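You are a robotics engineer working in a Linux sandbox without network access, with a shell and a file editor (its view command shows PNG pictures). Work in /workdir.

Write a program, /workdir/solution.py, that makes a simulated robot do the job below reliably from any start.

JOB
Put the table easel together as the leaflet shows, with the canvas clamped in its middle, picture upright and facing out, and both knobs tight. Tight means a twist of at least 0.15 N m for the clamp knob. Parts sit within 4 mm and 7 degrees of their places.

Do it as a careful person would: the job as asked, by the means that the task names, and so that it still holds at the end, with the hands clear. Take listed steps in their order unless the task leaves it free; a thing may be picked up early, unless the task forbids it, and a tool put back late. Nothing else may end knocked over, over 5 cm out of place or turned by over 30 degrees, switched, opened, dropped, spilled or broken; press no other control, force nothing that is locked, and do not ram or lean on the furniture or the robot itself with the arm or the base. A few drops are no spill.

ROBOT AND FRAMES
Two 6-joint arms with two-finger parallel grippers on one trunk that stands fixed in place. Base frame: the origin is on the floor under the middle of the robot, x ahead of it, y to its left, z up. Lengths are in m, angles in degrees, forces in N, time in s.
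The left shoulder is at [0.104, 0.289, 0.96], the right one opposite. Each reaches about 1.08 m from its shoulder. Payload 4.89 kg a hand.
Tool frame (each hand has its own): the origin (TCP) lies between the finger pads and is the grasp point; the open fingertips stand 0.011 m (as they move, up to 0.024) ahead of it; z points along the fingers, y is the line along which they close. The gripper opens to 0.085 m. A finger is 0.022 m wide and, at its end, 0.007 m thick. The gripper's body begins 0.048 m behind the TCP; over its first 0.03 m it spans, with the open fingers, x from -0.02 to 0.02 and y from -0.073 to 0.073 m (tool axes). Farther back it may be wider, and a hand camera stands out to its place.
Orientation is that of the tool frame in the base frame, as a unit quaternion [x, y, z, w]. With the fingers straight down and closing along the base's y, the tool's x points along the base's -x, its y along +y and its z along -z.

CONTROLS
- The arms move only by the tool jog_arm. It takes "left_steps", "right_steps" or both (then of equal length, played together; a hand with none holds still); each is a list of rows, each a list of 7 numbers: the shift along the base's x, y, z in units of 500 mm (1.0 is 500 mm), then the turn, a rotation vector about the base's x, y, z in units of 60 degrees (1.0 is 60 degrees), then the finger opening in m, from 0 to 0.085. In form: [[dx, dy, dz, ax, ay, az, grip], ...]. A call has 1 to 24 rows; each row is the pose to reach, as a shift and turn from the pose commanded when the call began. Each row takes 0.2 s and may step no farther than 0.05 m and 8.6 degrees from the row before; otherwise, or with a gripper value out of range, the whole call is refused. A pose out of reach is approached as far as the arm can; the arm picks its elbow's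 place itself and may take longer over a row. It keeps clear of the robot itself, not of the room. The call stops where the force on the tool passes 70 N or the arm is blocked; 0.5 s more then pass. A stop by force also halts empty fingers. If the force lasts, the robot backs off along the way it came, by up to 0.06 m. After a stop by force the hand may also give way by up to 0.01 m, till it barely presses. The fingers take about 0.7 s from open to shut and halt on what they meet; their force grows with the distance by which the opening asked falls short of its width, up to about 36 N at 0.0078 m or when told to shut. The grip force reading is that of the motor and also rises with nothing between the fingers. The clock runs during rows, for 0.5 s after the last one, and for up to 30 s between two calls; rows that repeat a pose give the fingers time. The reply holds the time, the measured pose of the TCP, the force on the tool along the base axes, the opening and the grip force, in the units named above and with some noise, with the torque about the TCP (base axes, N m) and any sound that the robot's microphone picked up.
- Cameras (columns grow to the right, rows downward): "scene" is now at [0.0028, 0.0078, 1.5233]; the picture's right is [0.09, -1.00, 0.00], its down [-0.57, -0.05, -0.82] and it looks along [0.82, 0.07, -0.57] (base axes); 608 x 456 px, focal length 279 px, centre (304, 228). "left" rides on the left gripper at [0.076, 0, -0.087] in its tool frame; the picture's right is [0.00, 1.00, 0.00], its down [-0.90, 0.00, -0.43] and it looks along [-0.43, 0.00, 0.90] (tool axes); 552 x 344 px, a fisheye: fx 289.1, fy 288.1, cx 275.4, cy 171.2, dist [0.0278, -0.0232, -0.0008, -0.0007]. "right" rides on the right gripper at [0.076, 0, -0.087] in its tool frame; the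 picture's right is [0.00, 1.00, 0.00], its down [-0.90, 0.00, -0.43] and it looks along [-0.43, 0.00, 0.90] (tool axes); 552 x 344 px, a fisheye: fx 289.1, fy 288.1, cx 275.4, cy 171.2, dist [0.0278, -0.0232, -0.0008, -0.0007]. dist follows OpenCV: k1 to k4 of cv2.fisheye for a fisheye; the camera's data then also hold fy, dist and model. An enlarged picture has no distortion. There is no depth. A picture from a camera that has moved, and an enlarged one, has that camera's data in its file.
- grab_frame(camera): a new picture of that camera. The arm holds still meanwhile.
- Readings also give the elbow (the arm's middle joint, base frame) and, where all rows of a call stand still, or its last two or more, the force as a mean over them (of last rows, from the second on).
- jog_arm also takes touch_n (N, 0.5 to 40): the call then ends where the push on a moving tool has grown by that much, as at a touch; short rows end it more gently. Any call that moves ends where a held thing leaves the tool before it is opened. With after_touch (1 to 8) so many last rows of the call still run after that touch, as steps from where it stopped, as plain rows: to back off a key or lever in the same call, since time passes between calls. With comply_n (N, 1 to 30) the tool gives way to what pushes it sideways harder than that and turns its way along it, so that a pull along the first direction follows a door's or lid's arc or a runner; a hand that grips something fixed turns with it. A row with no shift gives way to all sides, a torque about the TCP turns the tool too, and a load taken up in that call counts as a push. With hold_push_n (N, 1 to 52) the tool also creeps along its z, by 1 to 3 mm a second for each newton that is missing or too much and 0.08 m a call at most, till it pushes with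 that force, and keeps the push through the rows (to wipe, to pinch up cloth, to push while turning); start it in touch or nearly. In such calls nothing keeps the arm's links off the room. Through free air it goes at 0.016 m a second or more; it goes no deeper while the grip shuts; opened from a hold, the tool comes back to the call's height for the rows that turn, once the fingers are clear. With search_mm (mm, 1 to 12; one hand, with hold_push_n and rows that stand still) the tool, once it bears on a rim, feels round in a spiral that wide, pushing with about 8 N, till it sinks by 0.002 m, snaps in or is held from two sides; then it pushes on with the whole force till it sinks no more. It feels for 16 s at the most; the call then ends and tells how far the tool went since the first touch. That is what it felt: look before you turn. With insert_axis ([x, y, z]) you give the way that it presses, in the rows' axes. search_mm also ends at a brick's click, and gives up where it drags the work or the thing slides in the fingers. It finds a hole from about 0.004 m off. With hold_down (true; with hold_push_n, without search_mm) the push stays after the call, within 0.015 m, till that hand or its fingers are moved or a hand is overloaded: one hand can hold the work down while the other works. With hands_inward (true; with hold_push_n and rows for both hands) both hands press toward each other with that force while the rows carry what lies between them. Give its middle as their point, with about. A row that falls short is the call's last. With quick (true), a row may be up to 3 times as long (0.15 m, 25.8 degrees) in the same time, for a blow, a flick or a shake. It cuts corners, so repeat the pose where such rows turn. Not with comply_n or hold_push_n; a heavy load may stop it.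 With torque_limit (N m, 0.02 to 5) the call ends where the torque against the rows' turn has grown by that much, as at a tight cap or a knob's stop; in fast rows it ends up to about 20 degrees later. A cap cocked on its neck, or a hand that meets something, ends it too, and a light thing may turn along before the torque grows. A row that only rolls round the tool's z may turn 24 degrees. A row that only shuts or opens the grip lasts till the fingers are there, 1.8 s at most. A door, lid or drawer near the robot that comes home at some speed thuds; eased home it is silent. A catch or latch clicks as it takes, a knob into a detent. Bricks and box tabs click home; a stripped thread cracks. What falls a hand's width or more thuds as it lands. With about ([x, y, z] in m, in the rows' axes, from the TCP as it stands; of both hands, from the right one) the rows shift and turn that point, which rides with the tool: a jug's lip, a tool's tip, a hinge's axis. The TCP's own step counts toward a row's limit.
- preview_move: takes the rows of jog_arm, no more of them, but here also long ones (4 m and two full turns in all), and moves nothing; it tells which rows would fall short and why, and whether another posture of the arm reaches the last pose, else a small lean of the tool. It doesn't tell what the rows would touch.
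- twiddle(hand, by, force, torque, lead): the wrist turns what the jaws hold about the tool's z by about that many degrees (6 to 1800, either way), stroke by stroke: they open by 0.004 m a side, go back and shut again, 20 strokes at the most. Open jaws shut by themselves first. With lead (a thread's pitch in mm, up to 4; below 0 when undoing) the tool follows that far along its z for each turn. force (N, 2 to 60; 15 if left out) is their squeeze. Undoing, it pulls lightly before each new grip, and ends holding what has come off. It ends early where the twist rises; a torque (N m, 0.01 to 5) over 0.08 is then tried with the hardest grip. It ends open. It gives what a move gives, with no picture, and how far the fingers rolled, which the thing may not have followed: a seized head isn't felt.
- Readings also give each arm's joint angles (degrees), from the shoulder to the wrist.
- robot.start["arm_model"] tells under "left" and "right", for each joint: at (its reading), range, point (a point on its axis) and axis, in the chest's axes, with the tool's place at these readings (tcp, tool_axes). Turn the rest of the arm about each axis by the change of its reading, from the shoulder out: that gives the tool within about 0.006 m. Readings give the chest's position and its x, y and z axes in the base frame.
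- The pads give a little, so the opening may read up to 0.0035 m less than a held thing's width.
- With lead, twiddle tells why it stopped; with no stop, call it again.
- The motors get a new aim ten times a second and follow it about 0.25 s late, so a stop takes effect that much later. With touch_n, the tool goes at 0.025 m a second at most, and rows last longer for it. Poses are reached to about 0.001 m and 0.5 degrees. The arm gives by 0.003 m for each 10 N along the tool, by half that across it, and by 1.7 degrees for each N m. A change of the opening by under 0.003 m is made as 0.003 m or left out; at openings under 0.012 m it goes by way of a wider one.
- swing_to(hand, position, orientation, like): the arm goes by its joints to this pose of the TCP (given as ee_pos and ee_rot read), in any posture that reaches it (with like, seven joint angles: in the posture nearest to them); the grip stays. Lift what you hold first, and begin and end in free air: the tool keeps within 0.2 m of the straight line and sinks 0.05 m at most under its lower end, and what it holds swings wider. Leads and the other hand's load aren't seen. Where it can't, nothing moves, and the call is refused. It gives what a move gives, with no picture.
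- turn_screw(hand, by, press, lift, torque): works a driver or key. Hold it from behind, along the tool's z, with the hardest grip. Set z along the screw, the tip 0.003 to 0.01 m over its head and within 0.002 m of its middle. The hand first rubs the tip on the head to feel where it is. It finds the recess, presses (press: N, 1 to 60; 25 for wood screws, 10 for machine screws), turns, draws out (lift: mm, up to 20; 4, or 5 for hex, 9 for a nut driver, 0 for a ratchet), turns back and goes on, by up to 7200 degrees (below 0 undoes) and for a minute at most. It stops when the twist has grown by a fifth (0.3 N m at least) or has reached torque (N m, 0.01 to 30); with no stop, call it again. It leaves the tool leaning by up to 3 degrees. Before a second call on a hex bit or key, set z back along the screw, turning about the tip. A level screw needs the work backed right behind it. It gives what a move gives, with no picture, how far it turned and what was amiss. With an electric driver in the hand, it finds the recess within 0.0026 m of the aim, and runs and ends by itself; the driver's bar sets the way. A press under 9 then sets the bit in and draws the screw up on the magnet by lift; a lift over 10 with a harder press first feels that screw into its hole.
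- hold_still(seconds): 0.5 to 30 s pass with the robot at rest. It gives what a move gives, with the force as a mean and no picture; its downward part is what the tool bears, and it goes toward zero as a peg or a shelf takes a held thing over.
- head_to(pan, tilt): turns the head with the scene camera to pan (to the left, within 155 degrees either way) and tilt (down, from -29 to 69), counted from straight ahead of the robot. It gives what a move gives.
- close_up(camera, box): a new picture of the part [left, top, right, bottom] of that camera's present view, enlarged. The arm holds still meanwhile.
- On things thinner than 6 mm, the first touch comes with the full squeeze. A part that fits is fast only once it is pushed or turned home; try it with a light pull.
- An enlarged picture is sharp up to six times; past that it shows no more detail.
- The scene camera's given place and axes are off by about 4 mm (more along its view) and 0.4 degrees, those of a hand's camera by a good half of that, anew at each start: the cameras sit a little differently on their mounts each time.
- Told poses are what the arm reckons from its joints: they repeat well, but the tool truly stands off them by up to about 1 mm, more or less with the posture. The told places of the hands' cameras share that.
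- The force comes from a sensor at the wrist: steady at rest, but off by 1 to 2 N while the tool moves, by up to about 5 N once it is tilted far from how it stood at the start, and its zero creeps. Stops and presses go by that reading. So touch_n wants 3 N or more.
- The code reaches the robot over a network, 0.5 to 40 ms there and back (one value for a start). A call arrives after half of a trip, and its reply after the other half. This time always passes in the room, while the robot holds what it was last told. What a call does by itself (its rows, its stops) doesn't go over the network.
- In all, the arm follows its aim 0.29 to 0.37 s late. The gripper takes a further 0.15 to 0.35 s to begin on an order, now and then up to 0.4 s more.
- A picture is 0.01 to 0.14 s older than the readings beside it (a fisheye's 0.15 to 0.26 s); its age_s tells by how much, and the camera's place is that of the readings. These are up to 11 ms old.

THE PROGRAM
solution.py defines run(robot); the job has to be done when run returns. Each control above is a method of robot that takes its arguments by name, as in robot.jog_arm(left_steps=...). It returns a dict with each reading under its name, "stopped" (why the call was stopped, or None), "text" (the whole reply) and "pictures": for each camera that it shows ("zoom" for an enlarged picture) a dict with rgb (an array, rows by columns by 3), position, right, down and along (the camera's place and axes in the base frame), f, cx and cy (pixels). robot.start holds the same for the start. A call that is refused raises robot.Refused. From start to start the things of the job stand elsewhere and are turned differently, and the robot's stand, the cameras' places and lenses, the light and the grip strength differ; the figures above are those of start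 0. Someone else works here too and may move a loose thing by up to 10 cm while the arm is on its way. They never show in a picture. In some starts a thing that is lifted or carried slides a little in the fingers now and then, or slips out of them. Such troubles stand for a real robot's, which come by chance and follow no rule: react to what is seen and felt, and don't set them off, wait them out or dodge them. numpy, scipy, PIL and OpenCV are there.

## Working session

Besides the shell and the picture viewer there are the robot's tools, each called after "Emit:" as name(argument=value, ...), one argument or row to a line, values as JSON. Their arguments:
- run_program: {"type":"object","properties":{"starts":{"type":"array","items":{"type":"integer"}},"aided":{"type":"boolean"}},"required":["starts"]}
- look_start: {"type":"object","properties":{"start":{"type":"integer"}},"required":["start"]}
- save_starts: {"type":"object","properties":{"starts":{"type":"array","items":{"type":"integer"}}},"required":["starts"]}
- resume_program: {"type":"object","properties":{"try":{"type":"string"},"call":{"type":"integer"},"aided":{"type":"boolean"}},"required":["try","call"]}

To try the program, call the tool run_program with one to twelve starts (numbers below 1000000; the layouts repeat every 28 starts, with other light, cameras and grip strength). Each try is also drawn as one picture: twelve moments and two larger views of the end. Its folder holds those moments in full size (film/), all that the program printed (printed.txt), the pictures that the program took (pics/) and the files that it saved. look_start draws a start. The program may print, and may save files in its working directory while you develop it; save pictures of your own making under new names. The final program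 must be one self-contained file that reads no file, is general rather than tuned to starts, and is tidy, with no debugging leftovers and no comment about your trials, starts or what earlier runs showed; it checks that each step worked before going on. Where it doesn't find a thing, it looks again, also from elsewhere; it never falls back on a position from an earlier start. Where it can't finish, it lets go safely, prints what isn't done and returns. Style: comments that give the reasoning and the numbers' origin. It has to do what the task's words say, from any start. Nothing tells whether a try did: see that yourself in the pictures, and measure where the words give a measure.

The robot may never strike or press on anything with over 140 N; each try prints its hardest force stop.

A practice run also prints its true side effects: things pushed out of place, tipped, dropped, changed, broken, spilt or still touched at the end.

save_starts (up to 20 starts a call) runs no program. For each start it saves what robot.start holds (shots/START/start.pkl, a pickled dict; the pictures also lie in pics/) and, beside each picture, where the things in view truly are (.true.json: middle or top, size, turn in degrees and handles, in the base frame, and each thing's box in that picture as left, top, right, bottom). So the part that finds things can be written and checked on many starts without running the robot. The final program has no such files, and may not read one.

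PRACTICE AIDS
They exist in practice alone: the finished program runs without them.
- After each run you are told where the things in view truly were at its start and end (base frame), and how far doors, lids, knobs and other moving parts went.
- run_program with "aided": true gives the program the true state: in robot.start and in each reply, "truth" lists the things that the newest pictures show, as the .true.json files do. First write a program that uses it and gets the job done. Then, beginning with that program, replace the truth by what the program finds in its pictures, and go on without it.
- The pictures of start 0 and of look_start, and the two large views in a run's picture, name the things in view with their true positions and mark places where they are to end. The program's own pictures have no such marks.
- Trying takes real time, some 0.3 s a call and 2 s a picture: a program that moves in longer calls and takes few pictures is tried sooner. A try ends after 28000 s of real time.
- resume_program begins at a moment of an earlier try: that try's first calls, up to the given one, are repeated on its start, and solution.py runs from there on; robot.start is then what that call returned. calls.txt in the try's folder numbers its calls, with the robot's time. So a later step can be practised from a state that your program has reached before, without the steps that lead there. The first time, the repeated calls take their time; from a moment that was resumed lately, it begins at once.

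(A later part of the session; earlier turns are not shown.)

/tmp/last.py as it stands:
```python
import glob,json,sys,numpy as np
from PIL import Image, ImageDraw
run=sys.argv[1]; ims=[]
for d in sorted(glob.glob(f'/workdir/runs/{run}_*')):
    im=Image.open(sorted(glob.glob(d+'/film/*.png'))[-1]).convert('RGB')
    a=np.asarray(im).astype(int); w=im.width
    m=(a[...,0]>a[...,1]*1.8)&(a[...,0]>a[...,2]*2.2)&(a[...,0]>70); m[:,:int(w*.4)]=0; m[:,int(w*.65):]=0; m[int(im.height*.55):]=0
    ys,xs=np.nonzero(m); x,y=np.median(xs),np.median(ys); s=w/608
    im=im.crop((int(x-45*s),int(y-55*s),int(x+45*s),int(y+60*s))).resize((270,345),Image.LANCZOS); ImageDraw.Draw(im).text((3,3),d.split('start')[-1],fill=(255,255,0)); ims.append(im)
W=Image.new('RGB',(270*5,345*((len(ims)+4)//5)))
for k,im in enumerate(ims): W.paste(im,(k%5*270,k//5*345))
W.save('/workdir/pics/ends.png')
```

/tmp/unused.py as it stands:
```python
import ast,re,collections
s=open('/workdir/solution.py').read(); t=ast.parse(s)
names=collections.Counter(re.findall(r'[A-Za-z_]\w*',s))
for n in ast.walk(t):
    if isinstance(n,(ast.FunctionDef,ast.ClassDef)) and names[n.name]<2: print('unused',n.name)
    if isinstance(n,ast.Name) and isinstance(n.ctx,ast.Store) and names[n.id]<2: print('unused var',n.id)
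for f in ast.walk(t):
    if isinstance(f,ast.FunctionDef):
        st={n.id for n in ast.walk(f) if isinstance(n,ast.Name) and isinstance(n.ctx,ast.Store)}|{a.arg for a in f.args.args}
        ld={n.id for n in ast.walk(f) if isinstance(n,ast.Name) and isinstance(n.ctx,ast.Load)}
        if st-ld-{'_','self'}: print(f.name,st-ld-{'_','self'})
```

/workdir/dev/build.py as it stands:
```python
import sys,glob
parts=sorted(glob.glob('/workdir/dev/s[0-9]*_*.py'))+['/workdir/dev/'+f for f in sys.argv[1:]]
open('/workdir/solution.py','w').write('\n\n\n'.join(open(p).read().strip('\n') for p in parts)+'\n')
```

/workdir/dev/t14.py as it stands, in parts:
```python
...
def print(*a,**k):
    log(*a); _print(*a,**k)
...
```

```bash
cd /workdir/dev; sed -n 320,360p s8_easel.py; grep -n "def held_doubt" -B2 -A16 s7_handle.py; diff <(sed -n '/^THREAD_START/,/^def nudge/p' solution_043.py) <(sed -n '/^THREAD_START/,/^def nudge/p' s8_easel.py)
```

```text
class Stud(Seat):
    """A knob's seat. Heights count from the start of the thread."""

    ways = [("left", 0)]        # that arm reaches farther round; from below, its camera sees the hole
    to_go, twists = 0, (0,)     # degrees that are left to turn; the twist at each stroke's end
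    drift = 0                   # how fast the sensor's zero sinks as the hand swings, N m a degree

    def is_tight(self):
        """The sensor's zero can jump by as much as TIGHT, so one twist counts only at the thread's
        end. Elsewhere, and with pads that slip at less, three of five strokes must meet resistance.
        """
        return (self.to_go < 0 and self.twists[-1] > TIGHT
                or sum(felt > BEARING for felt in self.twists[-5:]) >= 3)

    def is_home(self):
        return self.is_tight() and super().is_home()

    def fill(self, rig):
        knob, hand = self.part, self.ways[0][0]
        if knob.hand or not self.is_over() or self.height() > self.rim - 3:
            bring(rig, self)
            rig.park(OTHER[hand])
            first = max(-55, sweep(rig, self, hand, knob.grasp.tool)[0])
            lower(rig, self)
            # The first stroke is made while the hand still holds the knob square to the stud.
            swing(rig, hand, self.place(), first, first / 360 * PITCH)
            self.to_go, self.twists = THREAD_TURNS * 360 + first, (0,)
            let_go(rig, knob)
        for strokes in ROUNDS:
            if not self.is_tight():
                screw_down(rig, self, hand, strokes)
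            if self.is_tight():
                break
            press_pegs(rig)
        look_at_seat(rig, self, hand)
        if not self.is_home():
            raise Setback("a knob didn't get tight on the rail")


def sweep(rig, seat, hand, tool):
    """Between which turns about the stud (degrees) the hand is free with this grasp."""
352-
353-
354:def held_doubt(rig, part, mm, degrees):
355-    """A held part can slide along the pads and turn between them, and hardly otherwise."""
356-    pads = rig.tool(part.hand) @ pose((fingertip(part.grasp.pinch.width) - 10 * MM) * Z)
357-    return Doubt([part], (mm, 0.7, mm), (0.7, degrees, 0.7), pads)
358-
359-
360-def see_held(rig, part, views, mates=(), doubts=()):
361-    """Fits a held part, and the things that it is to meet, to the views."""
362-    things, world = [part, *mates], rig.seen()
363-    start = [(member, member.place) for member in world + views]
364-    results = []
365-    for mm, degrees in ((2, 2), (7, 9)):
366-        for member, place in start:
367-            member.place = place
368-        for doubt in doubts:
369-            doubt.step = np.zeros(6)
370-        fit(views, things, world, [held_doubt(rig, part, mm, degrees), *doubts])
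7c7
< TIGHT = 0.3
---
> TIGHT, BEARING = 0.3, 0.2
8a9
> CHECK_STROKE = 30                           # degrees; builds up TIGHT on a knob that bears
18c19
<     to_go, twists = 0, ()       # degrees that are left to turn; the twist at each stroke's end
---
>     to_go, twists = 0, (0,)     # degrees that are left to turn; the twist at each stroke's end
22,24c23,27
<         """Pads that slip at less than TIGHT must show two thirds of it three times."""
<         twists = np.array(self.twists)
<         return (twists > TIGHT).any() or (twists > 2 / 3 * TIGHT).sum() >= 3
---
>         """The sensor's zero can jump by as much as TIGHT, so one twist counts only at the thread's
>         end. Elsewhere, and with pads that slip at less, three of five strokes must meet resistance.
>         """
>         return (self.to_go < 0 and self.twists[-1] > TIGHT
>                 or sum(felt > BEARING for felt in self.twists[-5:]) >= 3)
38c41
<             self.to_go, self.twists = THREAD_TURNS * 360 + first, ()
---
>             self.to_go, self.twists = THREAD_TURNS * 360 + first, (0,)
115c118
<     if high - low < SHORTEST_STROKE / 2:
---
>     if high - low < CHECK_STROKE:
130c133,134
<         span = min(max(seat.to_go, SHORTEST_STROKE), high - low)
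---
>         span = CHECK_STROKE if seat.twists[-1] > BEARING else max(seat.to_go, SHORTEST_STROKE)
>         span = min(span, high - low)
```

```bash
cd /workdir/dev; python3 build.py; cp ../solution.py solution_046.py; awk 'length>105' ../solution.py; python3 /tmp/unused.py; cd /workdir; python3 -c "import solution; print('ok')"; grep -n -i -E "truth|debug|open\(|pickle|imwrite|\.save" solution.py; wc -l solution.py
```

```text
ok
355:    knob = Shape().cylinder(13.75, (5, KNOB_HEIGHT)).cylinder(8, (0, 5))     # twelve-sided in truth
2379:    def swing_open(degrees):
2391:        swing_open(start - yaw)
2395:    swing_open(-yaw)
2598 solution.py
```

Emit:
run_program(
  starts=[5040,5041,5042,5043,5046,5047,5048,5051,5054,5055,5059,5062],
)

```text
start 5040: the program ran to its end; ended at 2083 s after 981 calls; force stops 0; side effects: none; picture: runs/046_start5040/film.png
truly, at the start (base frame, m): easel upright middle [0.785, 0.406, 0.757], turned -90.0 degrees; ledge peg middle [0.665, 0.251, 0.768], turned -90.0 degrees; easel upright middle [0.785, 0.346, 0.757], turned -90.0 degrees; ledge peg middle [0.665, 0.151, 0.768], turned -90.0 degrees; easel ledge middle [0.755, 0.477, 0.753], turned 0.0 degrees; painted canvas middle [0.895, -0.079, 0.807], turned -90.0 degrees; canvas clamp middle [0.754, -0.134, 0.753], turned -106.0 degrees; easel top rail middle [0.755, 0.566, 0.748], turned 0.0 degrees; rinsing cup middle [0.737, 0.008, 0.763], turned -155.0 degrees; clamp knob middle [0.637, -0.103, 0.75], turned 14.0 degrees; easel parts board middle [0.785, 0.201, 0.75], turned -90.0 degrees; manikin hand middle [0.755, -0.284, 0.764], turned -90.0 degrees; easel base middle [0.822, 0.201, 0.776], turned -90.0 degrees; manikin forearm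 middle [0.755, -0.349, 0.77], turned -90.0 degrees; manikin waist middle [0.673, -0.379, 0.751], turned -90.0 degrees
truly, at the end (base frame, m): easel upright middle [0.858, 0.256, 0.916], turned -90.0 degrees; ledge peg middle [0.84, 0.256, 0.845], turned 109.0 degrees; easel upright middle [0.858, 0.146, 0.916], turned -90.0 degrees; ledge peg middle [0.84, 0.146, 0.845], turned 109.0 degrees; easel ledge middle [0.841, 0.201, 0.864], turned -90.0 degrees; painted canvas middle [0.846, 0.201, 0.934], turned -90.0 degrees; canvas clamp middle [0.866, 0.2, 1.001], turned -90.0 degrees; easel top rail middle [0.883, 0.202, 1.044], turned -90.0 degrees; rinsing cup middle [0.764, 0.201, 0.774], turned 48.0 degrees; clamp knob middle [0.884, 0.146, 1.058], turned -10.0 degrees; clamp knob middle [0.885, 0.255, 1.058], turned 165.0 degrees; manikin waist middle [0.673, -0.379, 0.751], turned -90.0 degrees; manikin upper arm middle [0.755, -0.414, 0.776], turned -90.0 degrees; manikin upper arm middle [0.755, -0.644, 0.776], turned -90.0 degrees
Setback: the right hand didn't get the cup.
The easel is put together, both knobs tight.

start 5041: the program ran to its end; ended at 1918 s after 884 calls; force stops 0; side effects: none; picture: runs/046_start5041/film.png
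truly, at the start (base frame, m): easel upright middle [0.835, 0.356, 0.757], turned -90.0 degrees; ledge peg middle [0.715, 0.201, 0.768], turned -90.0 degrees; easel upright middle [0.835, 0.296, 0.757], turned -90.0 degrees; ledge peg middle [0.715, 0.101, 0.768], turned -90.0 degrees; easel ledge middle [0.805, 0.427, 0.753], turned 0.0 degrees; painted canvas middle [0.945, -0.129, 0.807], turned -90.0 degrees; canvas clamp middle [0.812, -0.073, 0.75], turned -106.0 degrees; easel top rail middle [0.805, 0.516, 0.748], turned 0.0 degrees; clamp knob middle [0.682, -0.003, 0.75], turned -21.0 degrees; clamp knob middle [0.713, -0.23, 0.75], turned -108.0 degrees; easel parts board middle [0.835, 0.151, 0.75], turned -90.0 degrees; easel base middle [0.872, 0.151, 0.776], turned -90.0 degrees; manikin hand middle [0.805, -0.334, 0.764], turned -90.0 degrees; manikin waist middle [0.723, -0.429, 0.751], turned -90.0 degrees; manikin forearm middle [0.805, -0.399, 0.77], turned -90.0 degrees
truly, at the end (base frame, m): easel upright middle [0.907, 0.206, 0.916], turned -91.0 degrees; ledge peg middle [0.889, 0.206, 0.845], turned 84.0 degrees; easel upright middle [0.906, 0.096, 0.916], turned -90.0 degrees; ledge peg middle [0.888, 0.096, 0.845], turned 85.0 degrees; easel ledge middle [0.889, 0.152, 0.864], turned -91.0 degrees; painted canvas middle [0.895, 0.152, 0.934], turned -91.0 degrees; canvas clamp middle [0.915, 0.151, 1.001], turned -91.0 degrees; easel top rail middle [0.931, 0.152, 1.044], turned -90.0 degrees; rinsing cup middle [0.813, 0.153, 0.774], turned -147.0 degrees; clamp knob middle [0.933, 0.096, 1.058], turned -53.0 degrees; clamp knob middle [0.934, 0.206, 1.058], turned -118.0 degrees; manikin waist middle [0.723, -0.429, 0.751],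 turned -90.0 degrees
The easel is put together, both knobs tight.

start 5042: the program ran to its end; ended at 2431 s after 1073 calls; force stops 0; side effects: none; picture: runs/046_start5042/film.png
truly, at the start (base frame, m): easel upright middle [0.785, 0.406, 0.757], turned -90.0 degrees; ledge peg middle [0.665, 0.251, 0.768], turned -90.0 degrees; easel upright middle [0.785, 0.346, 0.757], turned -90.0 degrees; ledge peg middle [0.665, 0.151, 0.768], turned -90.0 degrees; easel ledge middle [0.755, 0.477, 0.753], turned 0.0 degrees; painted canvas middle [0.895, -0.079, 0.807], turned -90.0 degrees; canvas clamp middle [0.769, -0.083, 0.75], turned -90.0 degrees; easel top rail middle [0.755, 0.566, 0.748], turned 0.0 degrees; rinsing cup middle [0.835, -0.055, 0.763], turned -163.0 degrees; clamp knob middle [0.695, 0.051, 0.75], turned 75.0 degrees; manikin hand middle [0.755, -0.284, 0.764], turned -90.0 degrees; manikin waist middle [0.673, -0.379, 0.751], turned -90.0 degrees; manikin forearm middle [0.755, -0.349, 0.77], turned -90.0 degrees; manikin hips middle [0.855, -0.274, 0.777], turned -90.0 degrees; manikin upper arm middle [0.755, -0.414, 0.776], turned -90.0 degrees
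truly, at the end (base frame, m): easel upright middle [0.858, 0.255, 0.916], turned -91.0 degrees; ledge peg middle [0.839, 0.255, 0.845], turned 124.0 degrees; easel upright middle [0.857, 0.146, 0.916], turned -90.0 degrees; ledge peg middle [0.838, 0.146, 0.845], turned 123.0 degrees; easel ledge middle [0.84, 0.2, 0.864], turned -90.0 degrees; painted canvas middle [0.845, 0.2, 0.934], turned -90.0 degrees; canvas clamp middle [0.865, 0.2, 1.001], turned -90.0 degrees; easel top rail middle [0.882, 0.2, 1.044], turned 89.0 degrees; rinsing cup middle [0.763, 0.201, 0.774], turned 74.0 degrees; clamp knob middle [0.883, 0.146, 1.058], turned 37.0 degrees; clamp knob middle [0.884, 0.255, 1.058], turned 171.0 degrees; manikin waist middle [0.673, -0.379, 0.751], turned -90.0 degrees; manikin upper arm middle [0.755, -0.414, 0.776], turned -90.0 degrees; manikin upper arm middle [0.755, -0.644, 0.776], turned -90.0 degrees
truly, parts that move: dryer switch slides from 0 (shut) to 13 (open) mm: 0 at the start, 0 to 0 on the way, 0 at the end
Setback: the upright didn't go in.
Setback: the left hand didn't get the top rail.
The easel is put together, both knobs tight.

start 5043: the program ran to its end; ended at 2045 s after 913 calls; force stops 0; side effects: none; picture: runs/046_start5043/film.png
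truly, at the start (base frame, m): easel upright middle [0.835, 0.356, 0.757], turned -90.0 degrees; ledge peg middle [0.715, 0.201, 0.768], turned -90.0 degrees; easel upright middle [0.835, 0.296, 0.757], turned -90.0 degrees; ledge peg middle [0.715, 0.101, 0.768], turned -90.0 degrees; easel ledge middle [0.805, 0.427, 0.753], turned 0.0 degrees; painted canvas middle [0.945, -0.129, 0.807], turned -90.0 degrees; canvas clamp middle [0.755, -0.19, 0.75], turned -178.0 degrees; easel top rail middle [0.805, 0.516, 0.748], turned 0.0 degrees; rinsing cup middle [0.696, -0.083, 0.763], turned -81.0 degrees; clamp knob middle [0.782, -0.129, 0.75], turned 76.0 degrees; clamp knob middle [1.006, -0.117, 0.74], turned -115.0 degrees; easel base middle [0.872, 0.151, 0.776], turned -90.0 degrees; easel parts board middle [0.835, 0.151, 0.75], turned -90.0 degrees; manikin hand middle [0.805, -0.334, 0.764], turned -90.0 degrees; manikin waist middle [0.723, -0.429, 0.751], turned -90.0 degrees
truly, at the end (base frame, m): easel upright middle [0.907, 0.205, 0.916], turned -90.0 degrees; ledge peg middle [0.89, 0.205, 0.845], turned 85.0 degrees; easel upright middle [0.909, 0.095, 0.916], turned -90.0 degrees; ledge peg middle [0.891, 0.095, 0.845], turned 85.0 degrees; easel ledge middle [0.891, 0.15, 0.864], turned -89.0 degrees; painted canvas middle [0.896, 0.151, 0.934], turned -89.0 degrees; canvas clamp middle [0.916, 0.15, 1.001], turned -89.0 degrees; easel top rail middle [0.933, 0.151, 1.044], turned -89.0 degrees; rinsing cup middle [0.814, 0.149, 0.774], turned 134.0 degrees; clamp knob middle [0.935, 0.096, 1.058], turned 49.0 degrees; clamp knob middle [0.933, 0.205, 1.058], turned -141.0 degrees; manikin waist middle [0.723, -0.429, 0.751], turned -90.0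 degrees
The easel is put together, both knobs tight.

start 5046: the program ran to its end; ended at 1353 s after 514 calls; force stops 1, the hardest at 70 N; side effects: none; picture: runs/046_start5046/film.png
truly, at the start (base frame, m): easel upright middle [0.835, 0.306, 0.757], turned -90.0 degrees; ledge peg middle [0.715, 0.151, 0.768], turned -90.0 degrees; easel upright middle [0.835, 0.246, 0.757], turned -90.0 degrees; ledge peg middle [0.715, 0.051, 0.768], turned -90.0 degrees; easel ledge middle [0.805, 0.377, 0.753], turned 0.0 degrees; painted canvas middle [0.945, -0.179, 0.807], turned -90.0 degrees; canvas clamp middle [1.005, -0.133, 0.745], turned -93.0 degrees; easel top rail middle [0.805, 0.466, 0.748], turned 0.0 degrees; rinsing cup middle [0.789, -0.056, 0.763], turned 94.0 degrees; clamp knob middle [0.775, -0.125, 0.75], turned 30.0 degrees; clamp knob middle [0.684, -0.143, 0.75], turned -19.0 degrees
truly, at the end (base frame, m): easel upright middle [0.879, 0.162, 0.916], turned -93.0 degrees; ledge peg middle [0.859, 0.164, 0.845], turned 90.0 degrees; easel upright middle [0.873, 0.052, 0.916], turned -93.0 degrees; ledge peg middle [0.853, 0.053, 0.845], turned 90.0 degrees; easel ledge middle [0.858, 0.107, 0.863], turned -93.0 degrees; painted canvas middle [0.864, 0.107, 0.933], turned -93.0 degrees; canvas clamp middle [0.981, -0.098, 0.738], turned -93.0 degrees; easel top rail middle [0.798, 0.478, 0.748], turned -4.0 degrees; rinsing cup middle [0.751, -0.043, 0.763], turned 91.0 degrees; clamp knob middle [0.733, -0.111, 0.75], turned 27.0 degrees; clamp knob middle [0.641, -0.124, 0.75], turned -22.0 degrees; manikin waist middle [0.723, -0.479, 0.751], turned -90.0 degrees
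Setback: the canvas didn't go in.
Setback: the right hand didn't get the clamp.
Setback: the clamp slipped out of the fingers.
Setback: the clamp slipped out of the fingers.
Setback: the right hand didn't get the clamp.
Setback: the right hand didn't get the clamp.
Setback: the clamp slipped out of the fingers.
Setback: the clamp slipped out of the fingers.
Setback: the clamp slipped out of the fingers.
Setback: the clamp slipped out of the fingers.
Setback: the clamp slipped out of the fingers.
Setback: the clamp slipped out of the fingers.
Not finished: the clamp couldn't be put in. Still to be fitted: top rail, clamp, cup, knob, knob.

start 5047: the program ran to its end; ended at 2103 s after 990 calls; force stops 0; side effects: none; picture: runs/046_start5047/film.png
truly, at the start (base frame, m): easel upright middle [0.885, 0.356, 0.757], turned -90.0 degrees; ledge peg middle [0.765, 0.201, 0.768], turned -90.0 degrees; easel upright middle [0.885, 0.296, 0.757], turned -90.0 degrees; ledge peg middle [0.765, 0.101, 0.768], turned -90.0 degrees; easel ledge middle [0.855, 0.427, 0.753], turned 0.0 degrees; painted canvas middle [0.995, -0.129, 0.807], turned -90.0 degrees; canvas clamp middle [0.943, -0.178, 0.75], turned -86.0 degrees; easel top rail middle [0.855, 0.516, 0.748], turned 0.0 degrees; rinsing cup middle [0.77, -0.099, 0.763], turned 38.0 degrees; clamp knob middle [0.848, -0.158, 0.75], turned 81.0 degrees; clamp knob middle [0.73, -0.024, 0.75], turned 42.0 degrees; manikin hand middle [0.855, -0.334, 0.764], turned -90.0 degrees; manikin waist middle [0.773, -0.429, 0.751], turned -90.0 degrees; manikin forearm middle [0.855, -0.399, 0.77], turned -90.0 degrees
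truly, at the end (base frame, m): easel upright middle [0.957, 0.204, 0.916], turned -91.0 degrees; ledge peg middle [0.939, 0.204, 0.845], turned 84.0 degrees; easel upright middle [0.956, 0.095, 0.916], turned -90.0 degrees; ledge peg middle [0.937, 0.095, 0.845], turned 85.0 degrees; easel ledge middle [0.939, 0.15, 0.864], turned -91.0 degrees; painted canvas middle [0.944, 0.15, 0.934], turned -91.0 degrees; canvas clamp middle [0.964, 0.15, 1.001], turned -91.0 degrees; easel top rail middle [0.981, 0.15, 1.044], turned -90.0 degrees; rinsing cup middle [0.862, 0.151, 0.774], turned 159.0 degrees; clamp knob middle [0.982, 0.095, 1.058], turned 74.0 degrees; clamp knob middle [0.983, 0.204, 1.058], turned 15.0 degrees
Setback: the ledge slipped out of the fingers.
Setback: the ledge isn't where it was.
Setback: the clamp slipped out of the fingers.
The easel is put together, both knobs tight.

start 5048: the program ran to its end; ended at 1965 s after 948 calls; force stops 0; side effects: none; picture: runs/046_start5048/film.png
truly, at the start (base frame, m): easel upright middle [0.835, 0.306, 0.757], turned -90.0 degrees; ledge peg middle [0.715, 0.151, 0.768], turned -90.0 degrees; easel upright middle [0.835, 0.246, 0.757], turned -90.0 degrees; ledge peg middle [0.715, 0.051, 0.768], turned -90.0 degrees; easel ledge middle [0.805, 0.377, 0.753], turned 0.0 degrees; painted canvas middle [0.945, -0.179, 0.807], turned -90.0 degrees; canvas clamp middle [0.84, -0.241, 0.753], turned 81.0 degrees; easel top rail middle [0.805, 0.466, 0.748], turned 0.0 degrees; rinsing cup middle [0.765, -0.201, 0.763], turned -134.0 degrees; clamp knob middle [0.785, -0.099, 0.75], turned 132.0 degrees; clamp knob middle [0.663, -0.071, 0.741], turned -2.0 degrees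; manikin hand middle [0.805, -0.384, 0.764], turned -90.0 degrees; manikin forearm middle [0.805, -0.449, 0.77], turned -90.0 degrees; manikin waist middle [0.723, -0.479, 0.751], turned -90.0 degrees; manikin hips middle [0.905, -0.374, 0.777], turned -90.0 degrees; manikin upper arm middle [0.805, -0.514, 0.776], turned -90.0 degrees
truly, at the end (base frame, m): easel upright middle [0.908, 0.155, 0.916], turned -90.0 degrees; ledge peg middle [0.89, 0.155, 0.845], turned -109.0 degrees; easel upright middle [0.908, 0.046, 0.916], turned -90.0 degrees; ledge peg middle [0.89, 0.046, 0.845], turned -109.0 degrees; easel ledge middle [0.891, 0.101, 0.864], turned -90.0 degrees; painted canvas middle [0.896, 0.1, 0.934], turned -90.0 degrees; canvas clamp middle [0.916, 0.1, 1.001], turned -90.0 degrees; easel top rail middle [0.933, 0.101, 1.044], turned -90.0 degrees; rinsing cup middle [0.814, 0.101, 0.774], turned 89.0 degrees; clamp knob middle [0.934, 0.046, 1.058], turned 82.0 degrees; clamp knob middle [0.934, 0.155, 1.058], turned -93.0 degrees; manikin waist middle [0.723, -0.479, 0.751], turned -90.0 degrees
Setback: the cup slipped out of the fingers.
The easel is put together, both knobs tight.

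start 5051: the program ran to its end; ended at 1939 s after 936 calls; force stops 0; side effects: none; picture: runs/046_start5051/film.png
truly, at the start (base frame, m): easel upright middle [0.785, 0.306, 0.757], turned -90.0 degrees; ledge peg middle [0.665, 0.151, 0.768], turned -90.0 degrees; easel upright middle [0.785, 0.246, 0.757], turned -90.0 degrees; ledge peg middle [0.665, 0.051, 0.768], turned -90.0 degrees; easel ledge middle [0.755, 0.377, 0.753], turned 0.0 degrees; painted canvas middle [0.895, -0.179, 0.807], turned -90.0 degrees; easel top rail middle [0.755, 0.466, 0.748], turned 0.0 degrees; rinsing cup middle [0.657, -0.294, 0.763], turned -20.0 degrees; clamp knob middle [0.803, -0.053, 0.75], turned -36.0 degrees; clamp knob middle [0.667, -0.18, 0.75], turned -74.0 degrees; manikin hand middle [0.755, -0.384, 0.764], turned -90.0 degrees
truly, at the end (base frame, m): easel upright middle [0.858, 0.155, 0.916], turned -90.0 degrees; ledge peg middle [0.84, 0.156, 0.845], turned -93.0 degrees; easel upright middle [0.858, 0.046, 0.916], turned -90.0 degrees; ledge peg middle [0.84, 0.046, 0.845], turned -93.0 degrees; easel ledge middle [0.841, 0.101, 0.864], turned -90.0 degrees; painted canvas middle [0.846, 0.101, 0.934], turned -90.0 degrees; canvas clamp middle [0.866, 0.1, 1.001], turned -90.0 degrees; easel top rail middle [0.883, 0.1, 1.044], turned -90.0 degrees; rinsing cup middle [0.764, 0.102, 0.774], turned -122.0 degrees; clamp knob middle [0.884, 0.046, 1.058], turned -12.0 degrees; clamp knob middle [0.885, 0.155, 1.058], turned -88.0 degrees; manikin waist middle [0.673, -0.479, 0.751], turned -90.0 degrees; manikin upper arm middle [0.755, -0.514, 0.776], turned -90.0 degrees; manikin forearm middle [0.755, -0.449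, 0.77], turned -90.0 degrees; manikin hand middle [0.755, -0.384, 0.764], turned -90.0 degrees
Setback: the cup slipped out of the fingers.
The easel is put together, both knobs tight.

start 5054: the program ran to its end; ended at 2371 s after 1110 calls; force stops 0; side effects: none; picture: runs/046_start5054/film.png
truly, at the start (base frame, m): easel upright middle [0.785, 0.356, 0.757], turned -90.0 degrees; ledge peg middle [0.665, 0.201, 0.768], turned -90.0 degrees; easel upright middle [0.785, 0.296, 0.757], turned -90.0 degrees; ledge peg middle [0.665, 0.101, 0.768], turned -90.0 degrees; easel ledge middle [0.755, 0.427, 0.753], turned 0.0 degrees; painted canvas middle [0.895, -0.129, 0.807], turned -90.0 degrees; canvas clamp middle [0.83, -0.12, 0.753], turned 91.0 degrees; easel top rail middle [0.755, 0.516, 0.748], turned 0.0 degrees; rinsing cup middle [0.993, -0.025, 0.75], turned -84.0 degrees; clamp knob middle [0.734, -0.245, 0.75], turned 27.0 degrees; clamp knob middle [0.682, -0.255, 0.75], turned -45.0 degrees; manikin hand middle [0.755, -0.334, 0.764], turned -90.0 degrees; easel parts board middle [0.785, 0.151, 0.75], turned -90.0 degrees; easel base middle [0.822, 0.151, 0.776], turned -90.0 degrees
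truly, at the end (base frame, m): easel upright middle [0.859, 0.205, 0.916], turned -90.0 degrees; ledge peg middle [0.841, 0.205, 0.845], turned 100.0 degrees; easel upright middle [0.858, 0.095, 0.916], turned -90.0 degrees; ledge peg middle [0.84, 0.095, 0.845], turned 93.0 degrees; easel ledge middle [0.841, 0.151, 0.864], turned -90.0 degrees; painted canvas middle [0.847, 0.151, 0.933], turned -90.0 degrees; canvas clamp middle [0.867, 0.15, 1.0], turned -90.0 degrees; easel top rail middle [0.884, 0.151, 1.044], turned -90.0 degrees; rinsing cup middle [0.765, 0.151, 0.774], turned 162.0 degrees; clamp knob middle [0.885, 0.095, 1.058], turned -5.0 degrees; clamp knob middle [0.885, 0.205, 1.058], turned -24.0 degrees; manikin waist middle [0.673, -0.429, 0.751], turned -90.0 degrees; manikin upper arm middle [0.755, -0.464, 0.776], turned -90.0 degrees; manikin forearm middle [0.755, -0.399, 0.77], turned -90.0 degrees
Setback: the upright didn't go in.
Setback: the knob didn't go in.
Setback: the knob didn't go in.
Setback: the cup slipped out of the fingers.
The easel is put together, both knobs tight.

start 5055: the program ran to its end; ended at 2101 s after 944 calls; force stops 0; side effects: none; picture: runs/046_start5055/film.png
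truly, at the start (base frame, m): easel upright middle [0.785, 0.356, 0.757], turned -90.0 degrees; ledge peg middle [0.665, 0.201, 0.768], turned -90.0 degrees; easel upright middle [0.785, 0.296, 0.757], turned -90.0 degrees; ledge peg middle [0.665, 0.101, 0.768], turned -90.0 degrees; easel ledge middle [0.755, 0.427, 0.753], turned 0.0 degrees; painted canvas middle [0.895, -0.129, 0.807], turned -90.0 degrees; canvas clamp middle [0.747, -0.153, 0.75], turned 94.0 degrees; easel top rail middle [0.755, 0.516, 0.748], turned 0.0 degrees; rinsing cup middle [0.661, -0.228, 0.763], turned 127.0 degrees; clamp knob middle [0.663, -0.161, 0.75], turned 142.0 degrees; clamp knob middle [0.958, -0.08, 0.743], turned 50.0 degrees; easel base middle [0.822, 0.151, 0.776], turned -90.0 degrees; easel parts board middle [0.785, 0.151, 0.75], turned -90.0 degrees; manikin hand middle [0.755, -0.334, 0.764], turned -90.0 degrees; easel leaflet middle [1.056, 0.353, 0.863], turned -91.0 degrees; manikin waist middle [0.673, -0.429, 0.751], turned -90.0 degrees
truly, at the end (base frame, m): easel upright middle [0.859, 0.206, 0.916], turned -90.0 degrees; ledge peg middle [0.841, 0.206, 0.845], turned -96.0 degrees; easel upright middle [0.858, 0.096, 0.916], turned -90.0 degrees; ledge peg middle [0.84, 0.096, 0.845], turned -95.0 degrees; easel ledge middle [0.841, 0.152, 0.864], turned -90.0 degrees; painted canvas middle [0.847, 0.152, 0.934], turned -90.0 degrees; canvas clamp middle [0.867, 0.151, 1.001], turned -90.0 degrees; easel top rail middle [0.884, 0.152, 1.044], turned -90.0 degrees; rinsing cup middle [0.765, 0.151, 0.774], turned -12.0 degrees; clamp knob middle [0.885, 0.096, 1.058], turned 157.0 degrees; clamp knob middle [0.885, 0.206, 1.058], turned -165.0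 degrees; manikin waist middle [0.673, -0.429, 0.751], turned -90.0 degrees; manikin upper arm middle [0.755, -0.464, 0.776], turned -90.0 degrees; manikin forearm middle [0.755, -0.399, 0.77], turned -90.0 degrees
The easel is put together, both knobs tight.

start 5059: the program ran to its end; ended at 2019 s after 963 calls; force stops 0; side effects: none; picture: runs/046_start5059/film.png
truly, at the start (base frame, m): easel upright middle [0.835, 0.306, 0.757], turned -90.0 degrees; ledge peg middle [0.715, 0.151, 0.768], turned -90.0 degrees; easel upright middle [0.835, 0.246, 0.757], turned -90.0 degrees; ledge peg middle [0.715, 0.051, 0.768], turned -90.0 degrees; easel ledge middle [0.805, 0.377, 0.753], turned 0.0 degrees; painted canvas middle [0.945, -0.179, 0.807], turned -90.0 degrees; canvas clamp middle [0.85, -0.085, 0.753], turned -129.0 degrees; easel top rail middle [0.805, 0.466, 0.748], turned 0.0 degrees; rinsing cup middle [0.712, -0.294, 0.763], turned 69.0 degrees; clamp knob middle [0.721, -0.183, 0.75], turned -78.0 degrees; manikin hand middle [0.805, -0.384, 0.764], turned -90.0 degrees; manikin waist middle [0.723, -0.479, 0.751], turned -90.0 degrees; manikin forearm middle [0.805, -0.449, 0.77], turned -90.0 degrees; manikin hips middle [0.905, -0.374, 0.777], turned -90.0 degrees; manikin upper arm middle [0.805, -0.514, 0.776], turned -90.0 degrees
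truly, at the end (base frame, m): easel upright middle [0.908, 0.155, 0.916], turned -90.0 degrees; ledge peg middle [0.89, 0.155, 0.845], turned 125.0 degrees; easel upright middle [0.909, 0.046, 0.916], turned -90.0 degrees; ledge peg middle [0.89, 0.046, 0.845], turned 125.0 degrees; easel ledge middle [0.891, 0.101, 0.864], turned -90.0 degrees; painted canvas middle [0.896, 0.101, 0.934], turned -90.0 degrees; canvas clamp middle [0.916, 0.1, 1.001], turned -90.0 degrees; easel top rail middle [0.933, 0.1, 1.044], turned -90.0 degrees; rinsing cup middle [0.814, 0.1, 0.774], turned -57.0 degrees; clamp knob middle [0.935, 0.046, 1.058], turned -85.0 degrees; clamp knob middle [0.934, 0.155, 1.058], turned 120.0 degrees; manikin waist middle [0.723, -0.479, 0.751], turned -90.0 degrees
The easel is put together, both knobs tight.

start 5062: the program ran to its end; ended at 1972 s after 895 calls; force stops 0; side effects: none; picture: runs/046_start5062/film.png
truly, at the start (base frame, m): easel upright middle [0.835, 0.356, 0.757], turned -90.0 degrees; ledge peg middle [0.715, 0.201, 0.768], turned -90.0 degrees; easel upright middle [0.835, 0.296, 0.757], turned -90.0 degrees; ledge peg middle [0.715, 0.101, 0.768], turned -90.0 degrees; easel ledge middle [0.805, 0.427, 0.753], turned 0.0 degrees; painted canvas middle [0.945, -0.129, 0.807], turned -90.0 degrees; canvas clamp middle [0.835, -0.027, 0.75], turned 42.0 degrees; easel top rail middle [0.805, 0.516, 0.748], turned 0.0 degrees; rinsing cup middle [0.728, -0.235, 0.763], turned -45.0 degrees; clamp knob middle [0.843, -0.237, 0.75], turned -34.0 degrees; clamp knob middle [0.729, -0.107, 0.75], turned -65.0 degrees; manikin hand middle [0.805, -0.334, 0.764], turned -90.0 degrees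; manikin waist middle [0.723, -0.429, 0.751], turned -90.0 degrees; manikin forearm middle [0.805, -0.399, 0.77], turned -90.0 degrees; easel parts board middle [0.835, 0.151, 0.75], turned -90.0 degrees
truly, at the end (base frame, m): easel upright middle [0.906, 0.207, 0.916], turned -90.0 degrees; ledge peg middle [0.888, 0.207, 0.845], turned 116.0 degrees; easel upright middle [0.907, 0.097, 0.916], turned -89.0 degrees; ledge peg middle [0.889, 0.098, 0.845], turned 124.0 degrees; easel ledge middle [0.889, 0.153, 0.864], turned -89.0 degrees; painted canvas middle [0.894, 0.153, 0.934], turned -89.0 degrees; canvas clamp middle [0.914, 0.152, 1.001], turned -89.0 degrees; easel top rail middle [0.931, 0.153, 1.044], turned -89.0 degrees; rinsing cup middle [0.813, 0.152, 0.774], turned 177.0 degrees; clamp knob middle [0.933, 0.098, 1.058], turned -139.0 degrees; clamp knob middle [0.932, 0.207, 1.058], turned -97.0 degrees; manikin waist middle [0.723, -0.429, 0.751], turned -90.0 degrees
Setback: the upright didn't go in.
Setback: the top rail didn't go in.
The easel is put together, both knobs tight.
```

```bash
cd /workdir; python3 /tmp/last.py 046; cat runs/046_start5046/printed.txt; grep -n -i "stop" runs/046_start5046/calls.txt | head -30; sed -n 1,3p runs/046_start5046/calls.txt | cut -c1-300
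```

```text
Setback: the canvas didn't go in.
Setback: the right hand didn't get the clamp.
Setback: the clamp slipped out of the fingers.
Setback: the clamp slipped out of the fingers.
Setback: the right hand didn't get the clamp.
Setback: the right hand didn't get the clamp.
Setback: the clamp slipped out of the fingers.
Setback: the clamp slipped out of the fingers.
Setback: the clamp slipped out of the fingers.
Setback: the clamp slipped out of the fingers.
Setback: the clamp slipped out of the fingers.
Setback: the clamp slipped out of the fingers.
Not finished: the clamp couldn't be put in. Still to be fitted: top rail, clamp, cup, knob, knob.
1 1.1 s head_to
2 2.1 s hold_still
3 2.1 s grab_frame
```

View /workdir/pics/ends.png

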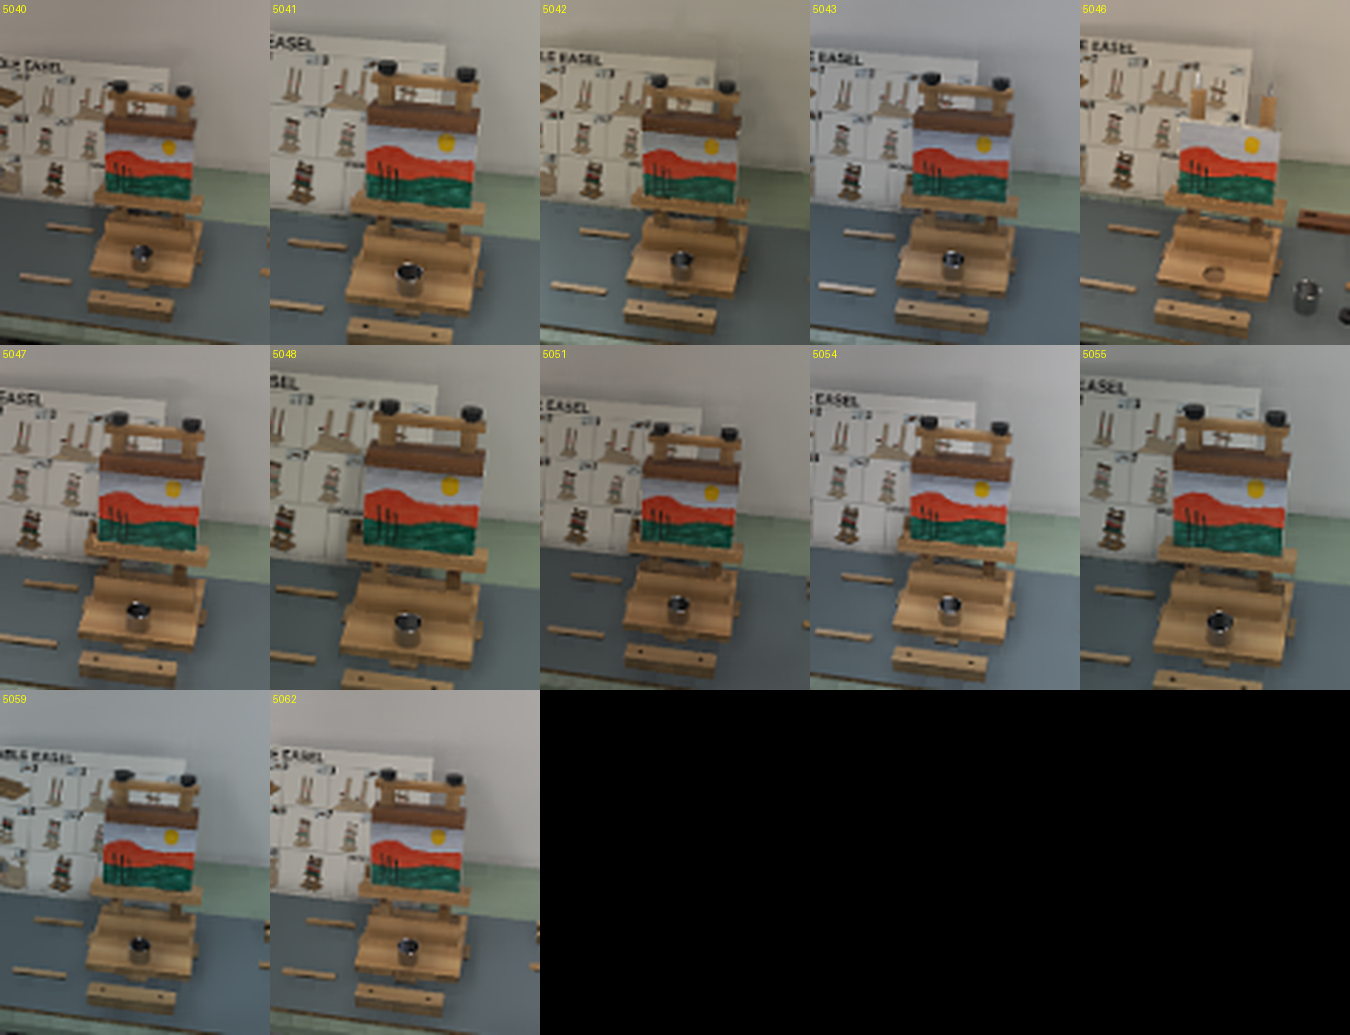

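View /workdir/runs/046_start5046/film.png

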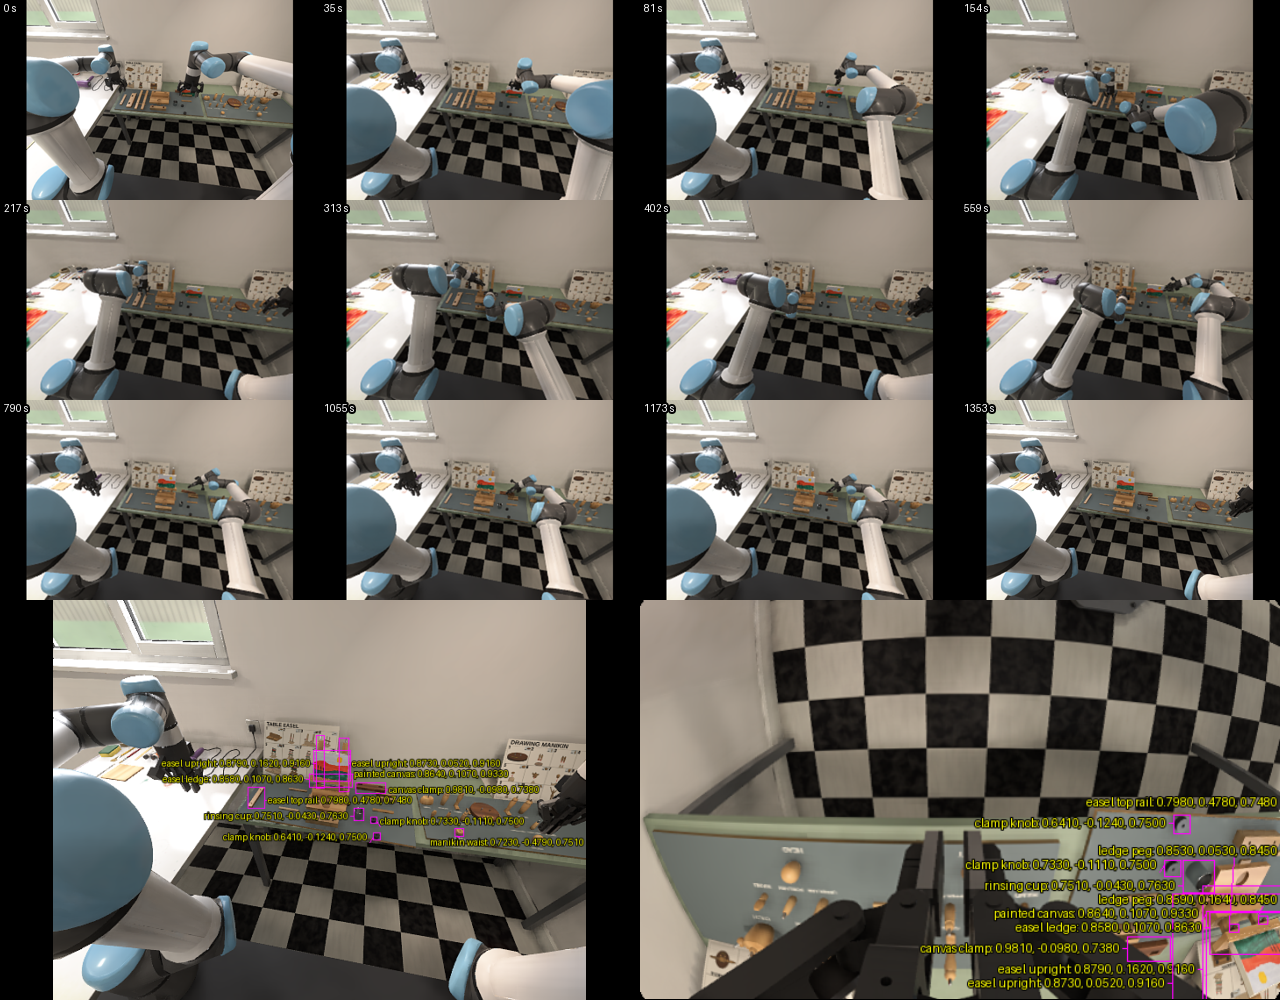

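```bash
cd /workdir; ls runs/046_start5046 runs/046_start5046/film; ls runs/046_start5046/pics | grep png | awk 'NR>55' | tr '\n' ' '; sed -n 255,400p runs/046_start5046/calls.txt | tr '\n' ';'
```

```text
runs/046_start5046:
calls.txt
film
film.png
pics
printed.txt
solution.py

runs/046_start5046/film:
00_0s.png
01_35s.png
02_81s.png
03_154s.png
04_217s.png
05_313s.png
06_402s.png
07_559s.png
08_790s.png
09_1055s.png
10_1173s.png
11_1353s.png
213_zoom.png 226_zoom.png 227_zoom.png 244_zoom.png 245_zoom.png 246_zoom.png 249_zoom.png 250_zoom.png 251_zoom.png 261_zoom.png 262_zoom.png 263_zoom.png 269_zoom.png 285_zoom.png 286_zoom.png 287_zoom.png 290_zoom.png 291_zoom.png 292_zoom.png 306_zoom.png 307_zoom.png 321_zoom.png 322_zoom.png 323_zoom.png 330_zoom.png 331_zoom.png 332_zoom.png 342_zoom.png 352_zoom.png 354_zoom.png 357_zoom.png 362_zoom.png 371_zoom.png 373_zoom.png 378_zoom.png 382_zoom.png 391_zoom.png 393_zoom.png 396_zoom.png 400_zoom.png 408_zoom.png 410_zoom.png 414_zoom.png 418_zoom.png 421_zoom.png 425_zoom.png 433_zoom.png 436_zoom.png 440_zoom.png 443_zoom.png 447_zoom.png 450_zoom.png 460_zoom.png 462_zoom.png 466_zoom.png 469_zoom.png 472_zoom.png 476_zoom.png 485_zoom.png 487_zoom.png 492_zoom.png 495_zoom.png 505_zoom.png 507_zoom.png 510_zoom.png 514_zoom.png 523_zoom.png 525_zoom.png 531_zoom.png 536_zoom.png 545_zoom.png 547_zoom.png 551_zoom.png 554_zoom.png 556_zoom.png 559_zoom.png 255 595.6 s jog_arm;256 597.5 s jog_arm;257 600.2 s jog_arm;258 617.7 s jog_arm;259 619.7 s hold_still;260 621.9 s jog_arm;261 626.7 s jog_arm;262 629.5 s jog_arm;263 631.3 s jog_arm;264 632.8 s jog_arm;265 633.6 s jog_arm;266 637.8 s jog_arm;267 637.8 s close_up;268 637.9 s close_up;269 639.2 s jog_arm;270 644.2 s jog_arm;271 645.7 s jog_arm;272 646.9 s jog_arm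;273 649.3 s jog_arm;274 653.7 s jog_arm;275 656.8 s jog_arm;276 659.0 s jog_arm;277 660.5 s jog_arm;278 662.5 s jog_arm;279 669.3 s jog_arm;280 670.5 s jog_arm;281 670.5 s close_up;282 670.6 s close_up;283 670.6 s close_up;284 675.2 s jog_arm;285 677.3 s jog_arm;286 680.7 s jog_arm;287 683.3 s jog_arm;288 684.5 s jog_arm;289 686.8 s jog_arm;290 686.8 s close_up;291 686.8 s close_up;292 686.9 s close_up;293 711.6 s jog_arm;294 721.5 s jog_arm;295 723.1 s jog_arm;296 726.6 s jog_arm;297 727.5 s jog_arm;298 730.3 s jog_arm;299 731.2 s jog_arm;300 732.6 s jog_arm;301 732.6 s close_up;302 734.3 s jog_arm;303 737.1 s jog_arm;304 739.4 s jog_arm;305 741.6 s jog_arm;306 743.5 s jog_arm;307 745.5 s hold_still;308 750.0 s jog_arm;309 755.2 s jog_arm;310 755.2 s close_up;311 760.5 s jog_arm;312 760.6 s close_up;313 766.6 s jog_arm;314 768.2 s jog_arm;315 768.2 s close_up;316 784.4 s jog_arm;317 790.0 s jog_arm;318 790.9 s jog_arm;319 790.9 s close_up;320 792.6 s jog_arm;321 795.5 s jog_arm;322 797.5 s jog_arm;323 800.4 s jog_arm;324 802.4 s hold_still;325 803.6 s jog_arm;326 805.7 s jog_arm;327 810.6 s jog_arm;328 810.6 s close_up;329 816.2 s jog_arm;330 816.2 s close_up;331 818.8 s jog_arm;332 824.3 s jog_arm;333 826.0 s jog_arm;334 827.2 s jog_arm;335 827.2 s close_up;336 847.0 s jog_arm;337 849.5 s jog_arm;338 849.6 s close_up;339 851.2 s jog_arm;340 854.1 s jog_arm;341 856.1 s jog_arm;342 857.9 s jog_arm;343 859.9 s hold_still;344 861.1 s jog_arm;345 863.4 s jog_arm;346 868.5 s jog_arm;347 868.5 s close_up;348 874.0 s jog_arm;349 874.1 s close_up;350 880.0 s jog_arm;351 882.1 s jog_arm;352 882.1 s close_up;353 898.4 s jog_arm;354 901.2 s jog_arm;355 901.2 s close_up;356 902.8 s jog_arm;357 905.7 s jog_arm;358 907.5 s jog_arm;359 909.3 s jog_arm;360 911.1 s jog_arm;361 913.2 s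 hold_still;362 918.3 s jog_arm;363 918.3 s close_up;364 926.5 s jog_arm;365 926.5 s close_up;366 929.7 s jog_arm;367 932.1 s jog_arm;368 933.5 s jog_arm;369 933.6 s close_up;370 942.4 s jog_arm;371 947.4 s jog_arm;372 947.4 s close_up;373 953.3 s jog_arm;374 955.5 s jog_arm;375 955.5 s close_up;376 970.5 s jog_arm;377 976.0 s jog_arm;378 977.3 s jog_arm;379 977.3 s close_up;380 979.0 s jog_arm;381 981.8 s jog_arm;382 983.8 s jog_arm;383 985.4 s jog_arm;384 987.1 s jog_arm;385 989.1 s hold_still;386 994.2 s jog_arm;387 994.2 s close_up;388 1002.1 s jog_arm;389 1002.1 s close_up;390 1005.1 s jog_arm;391 1008.5 s jog_arm;392 1010.8 s jog_arm;393 1010.8 s close_up;394 1018.6 s jog_arm;395 1023.5 s jog_arm;396 1023.5 s close_up;397 1029.6 s jog_arm;398 1031.1 s jog_arm;399 1032.3 s jog_arm;400 1032.3 s close_up;
```

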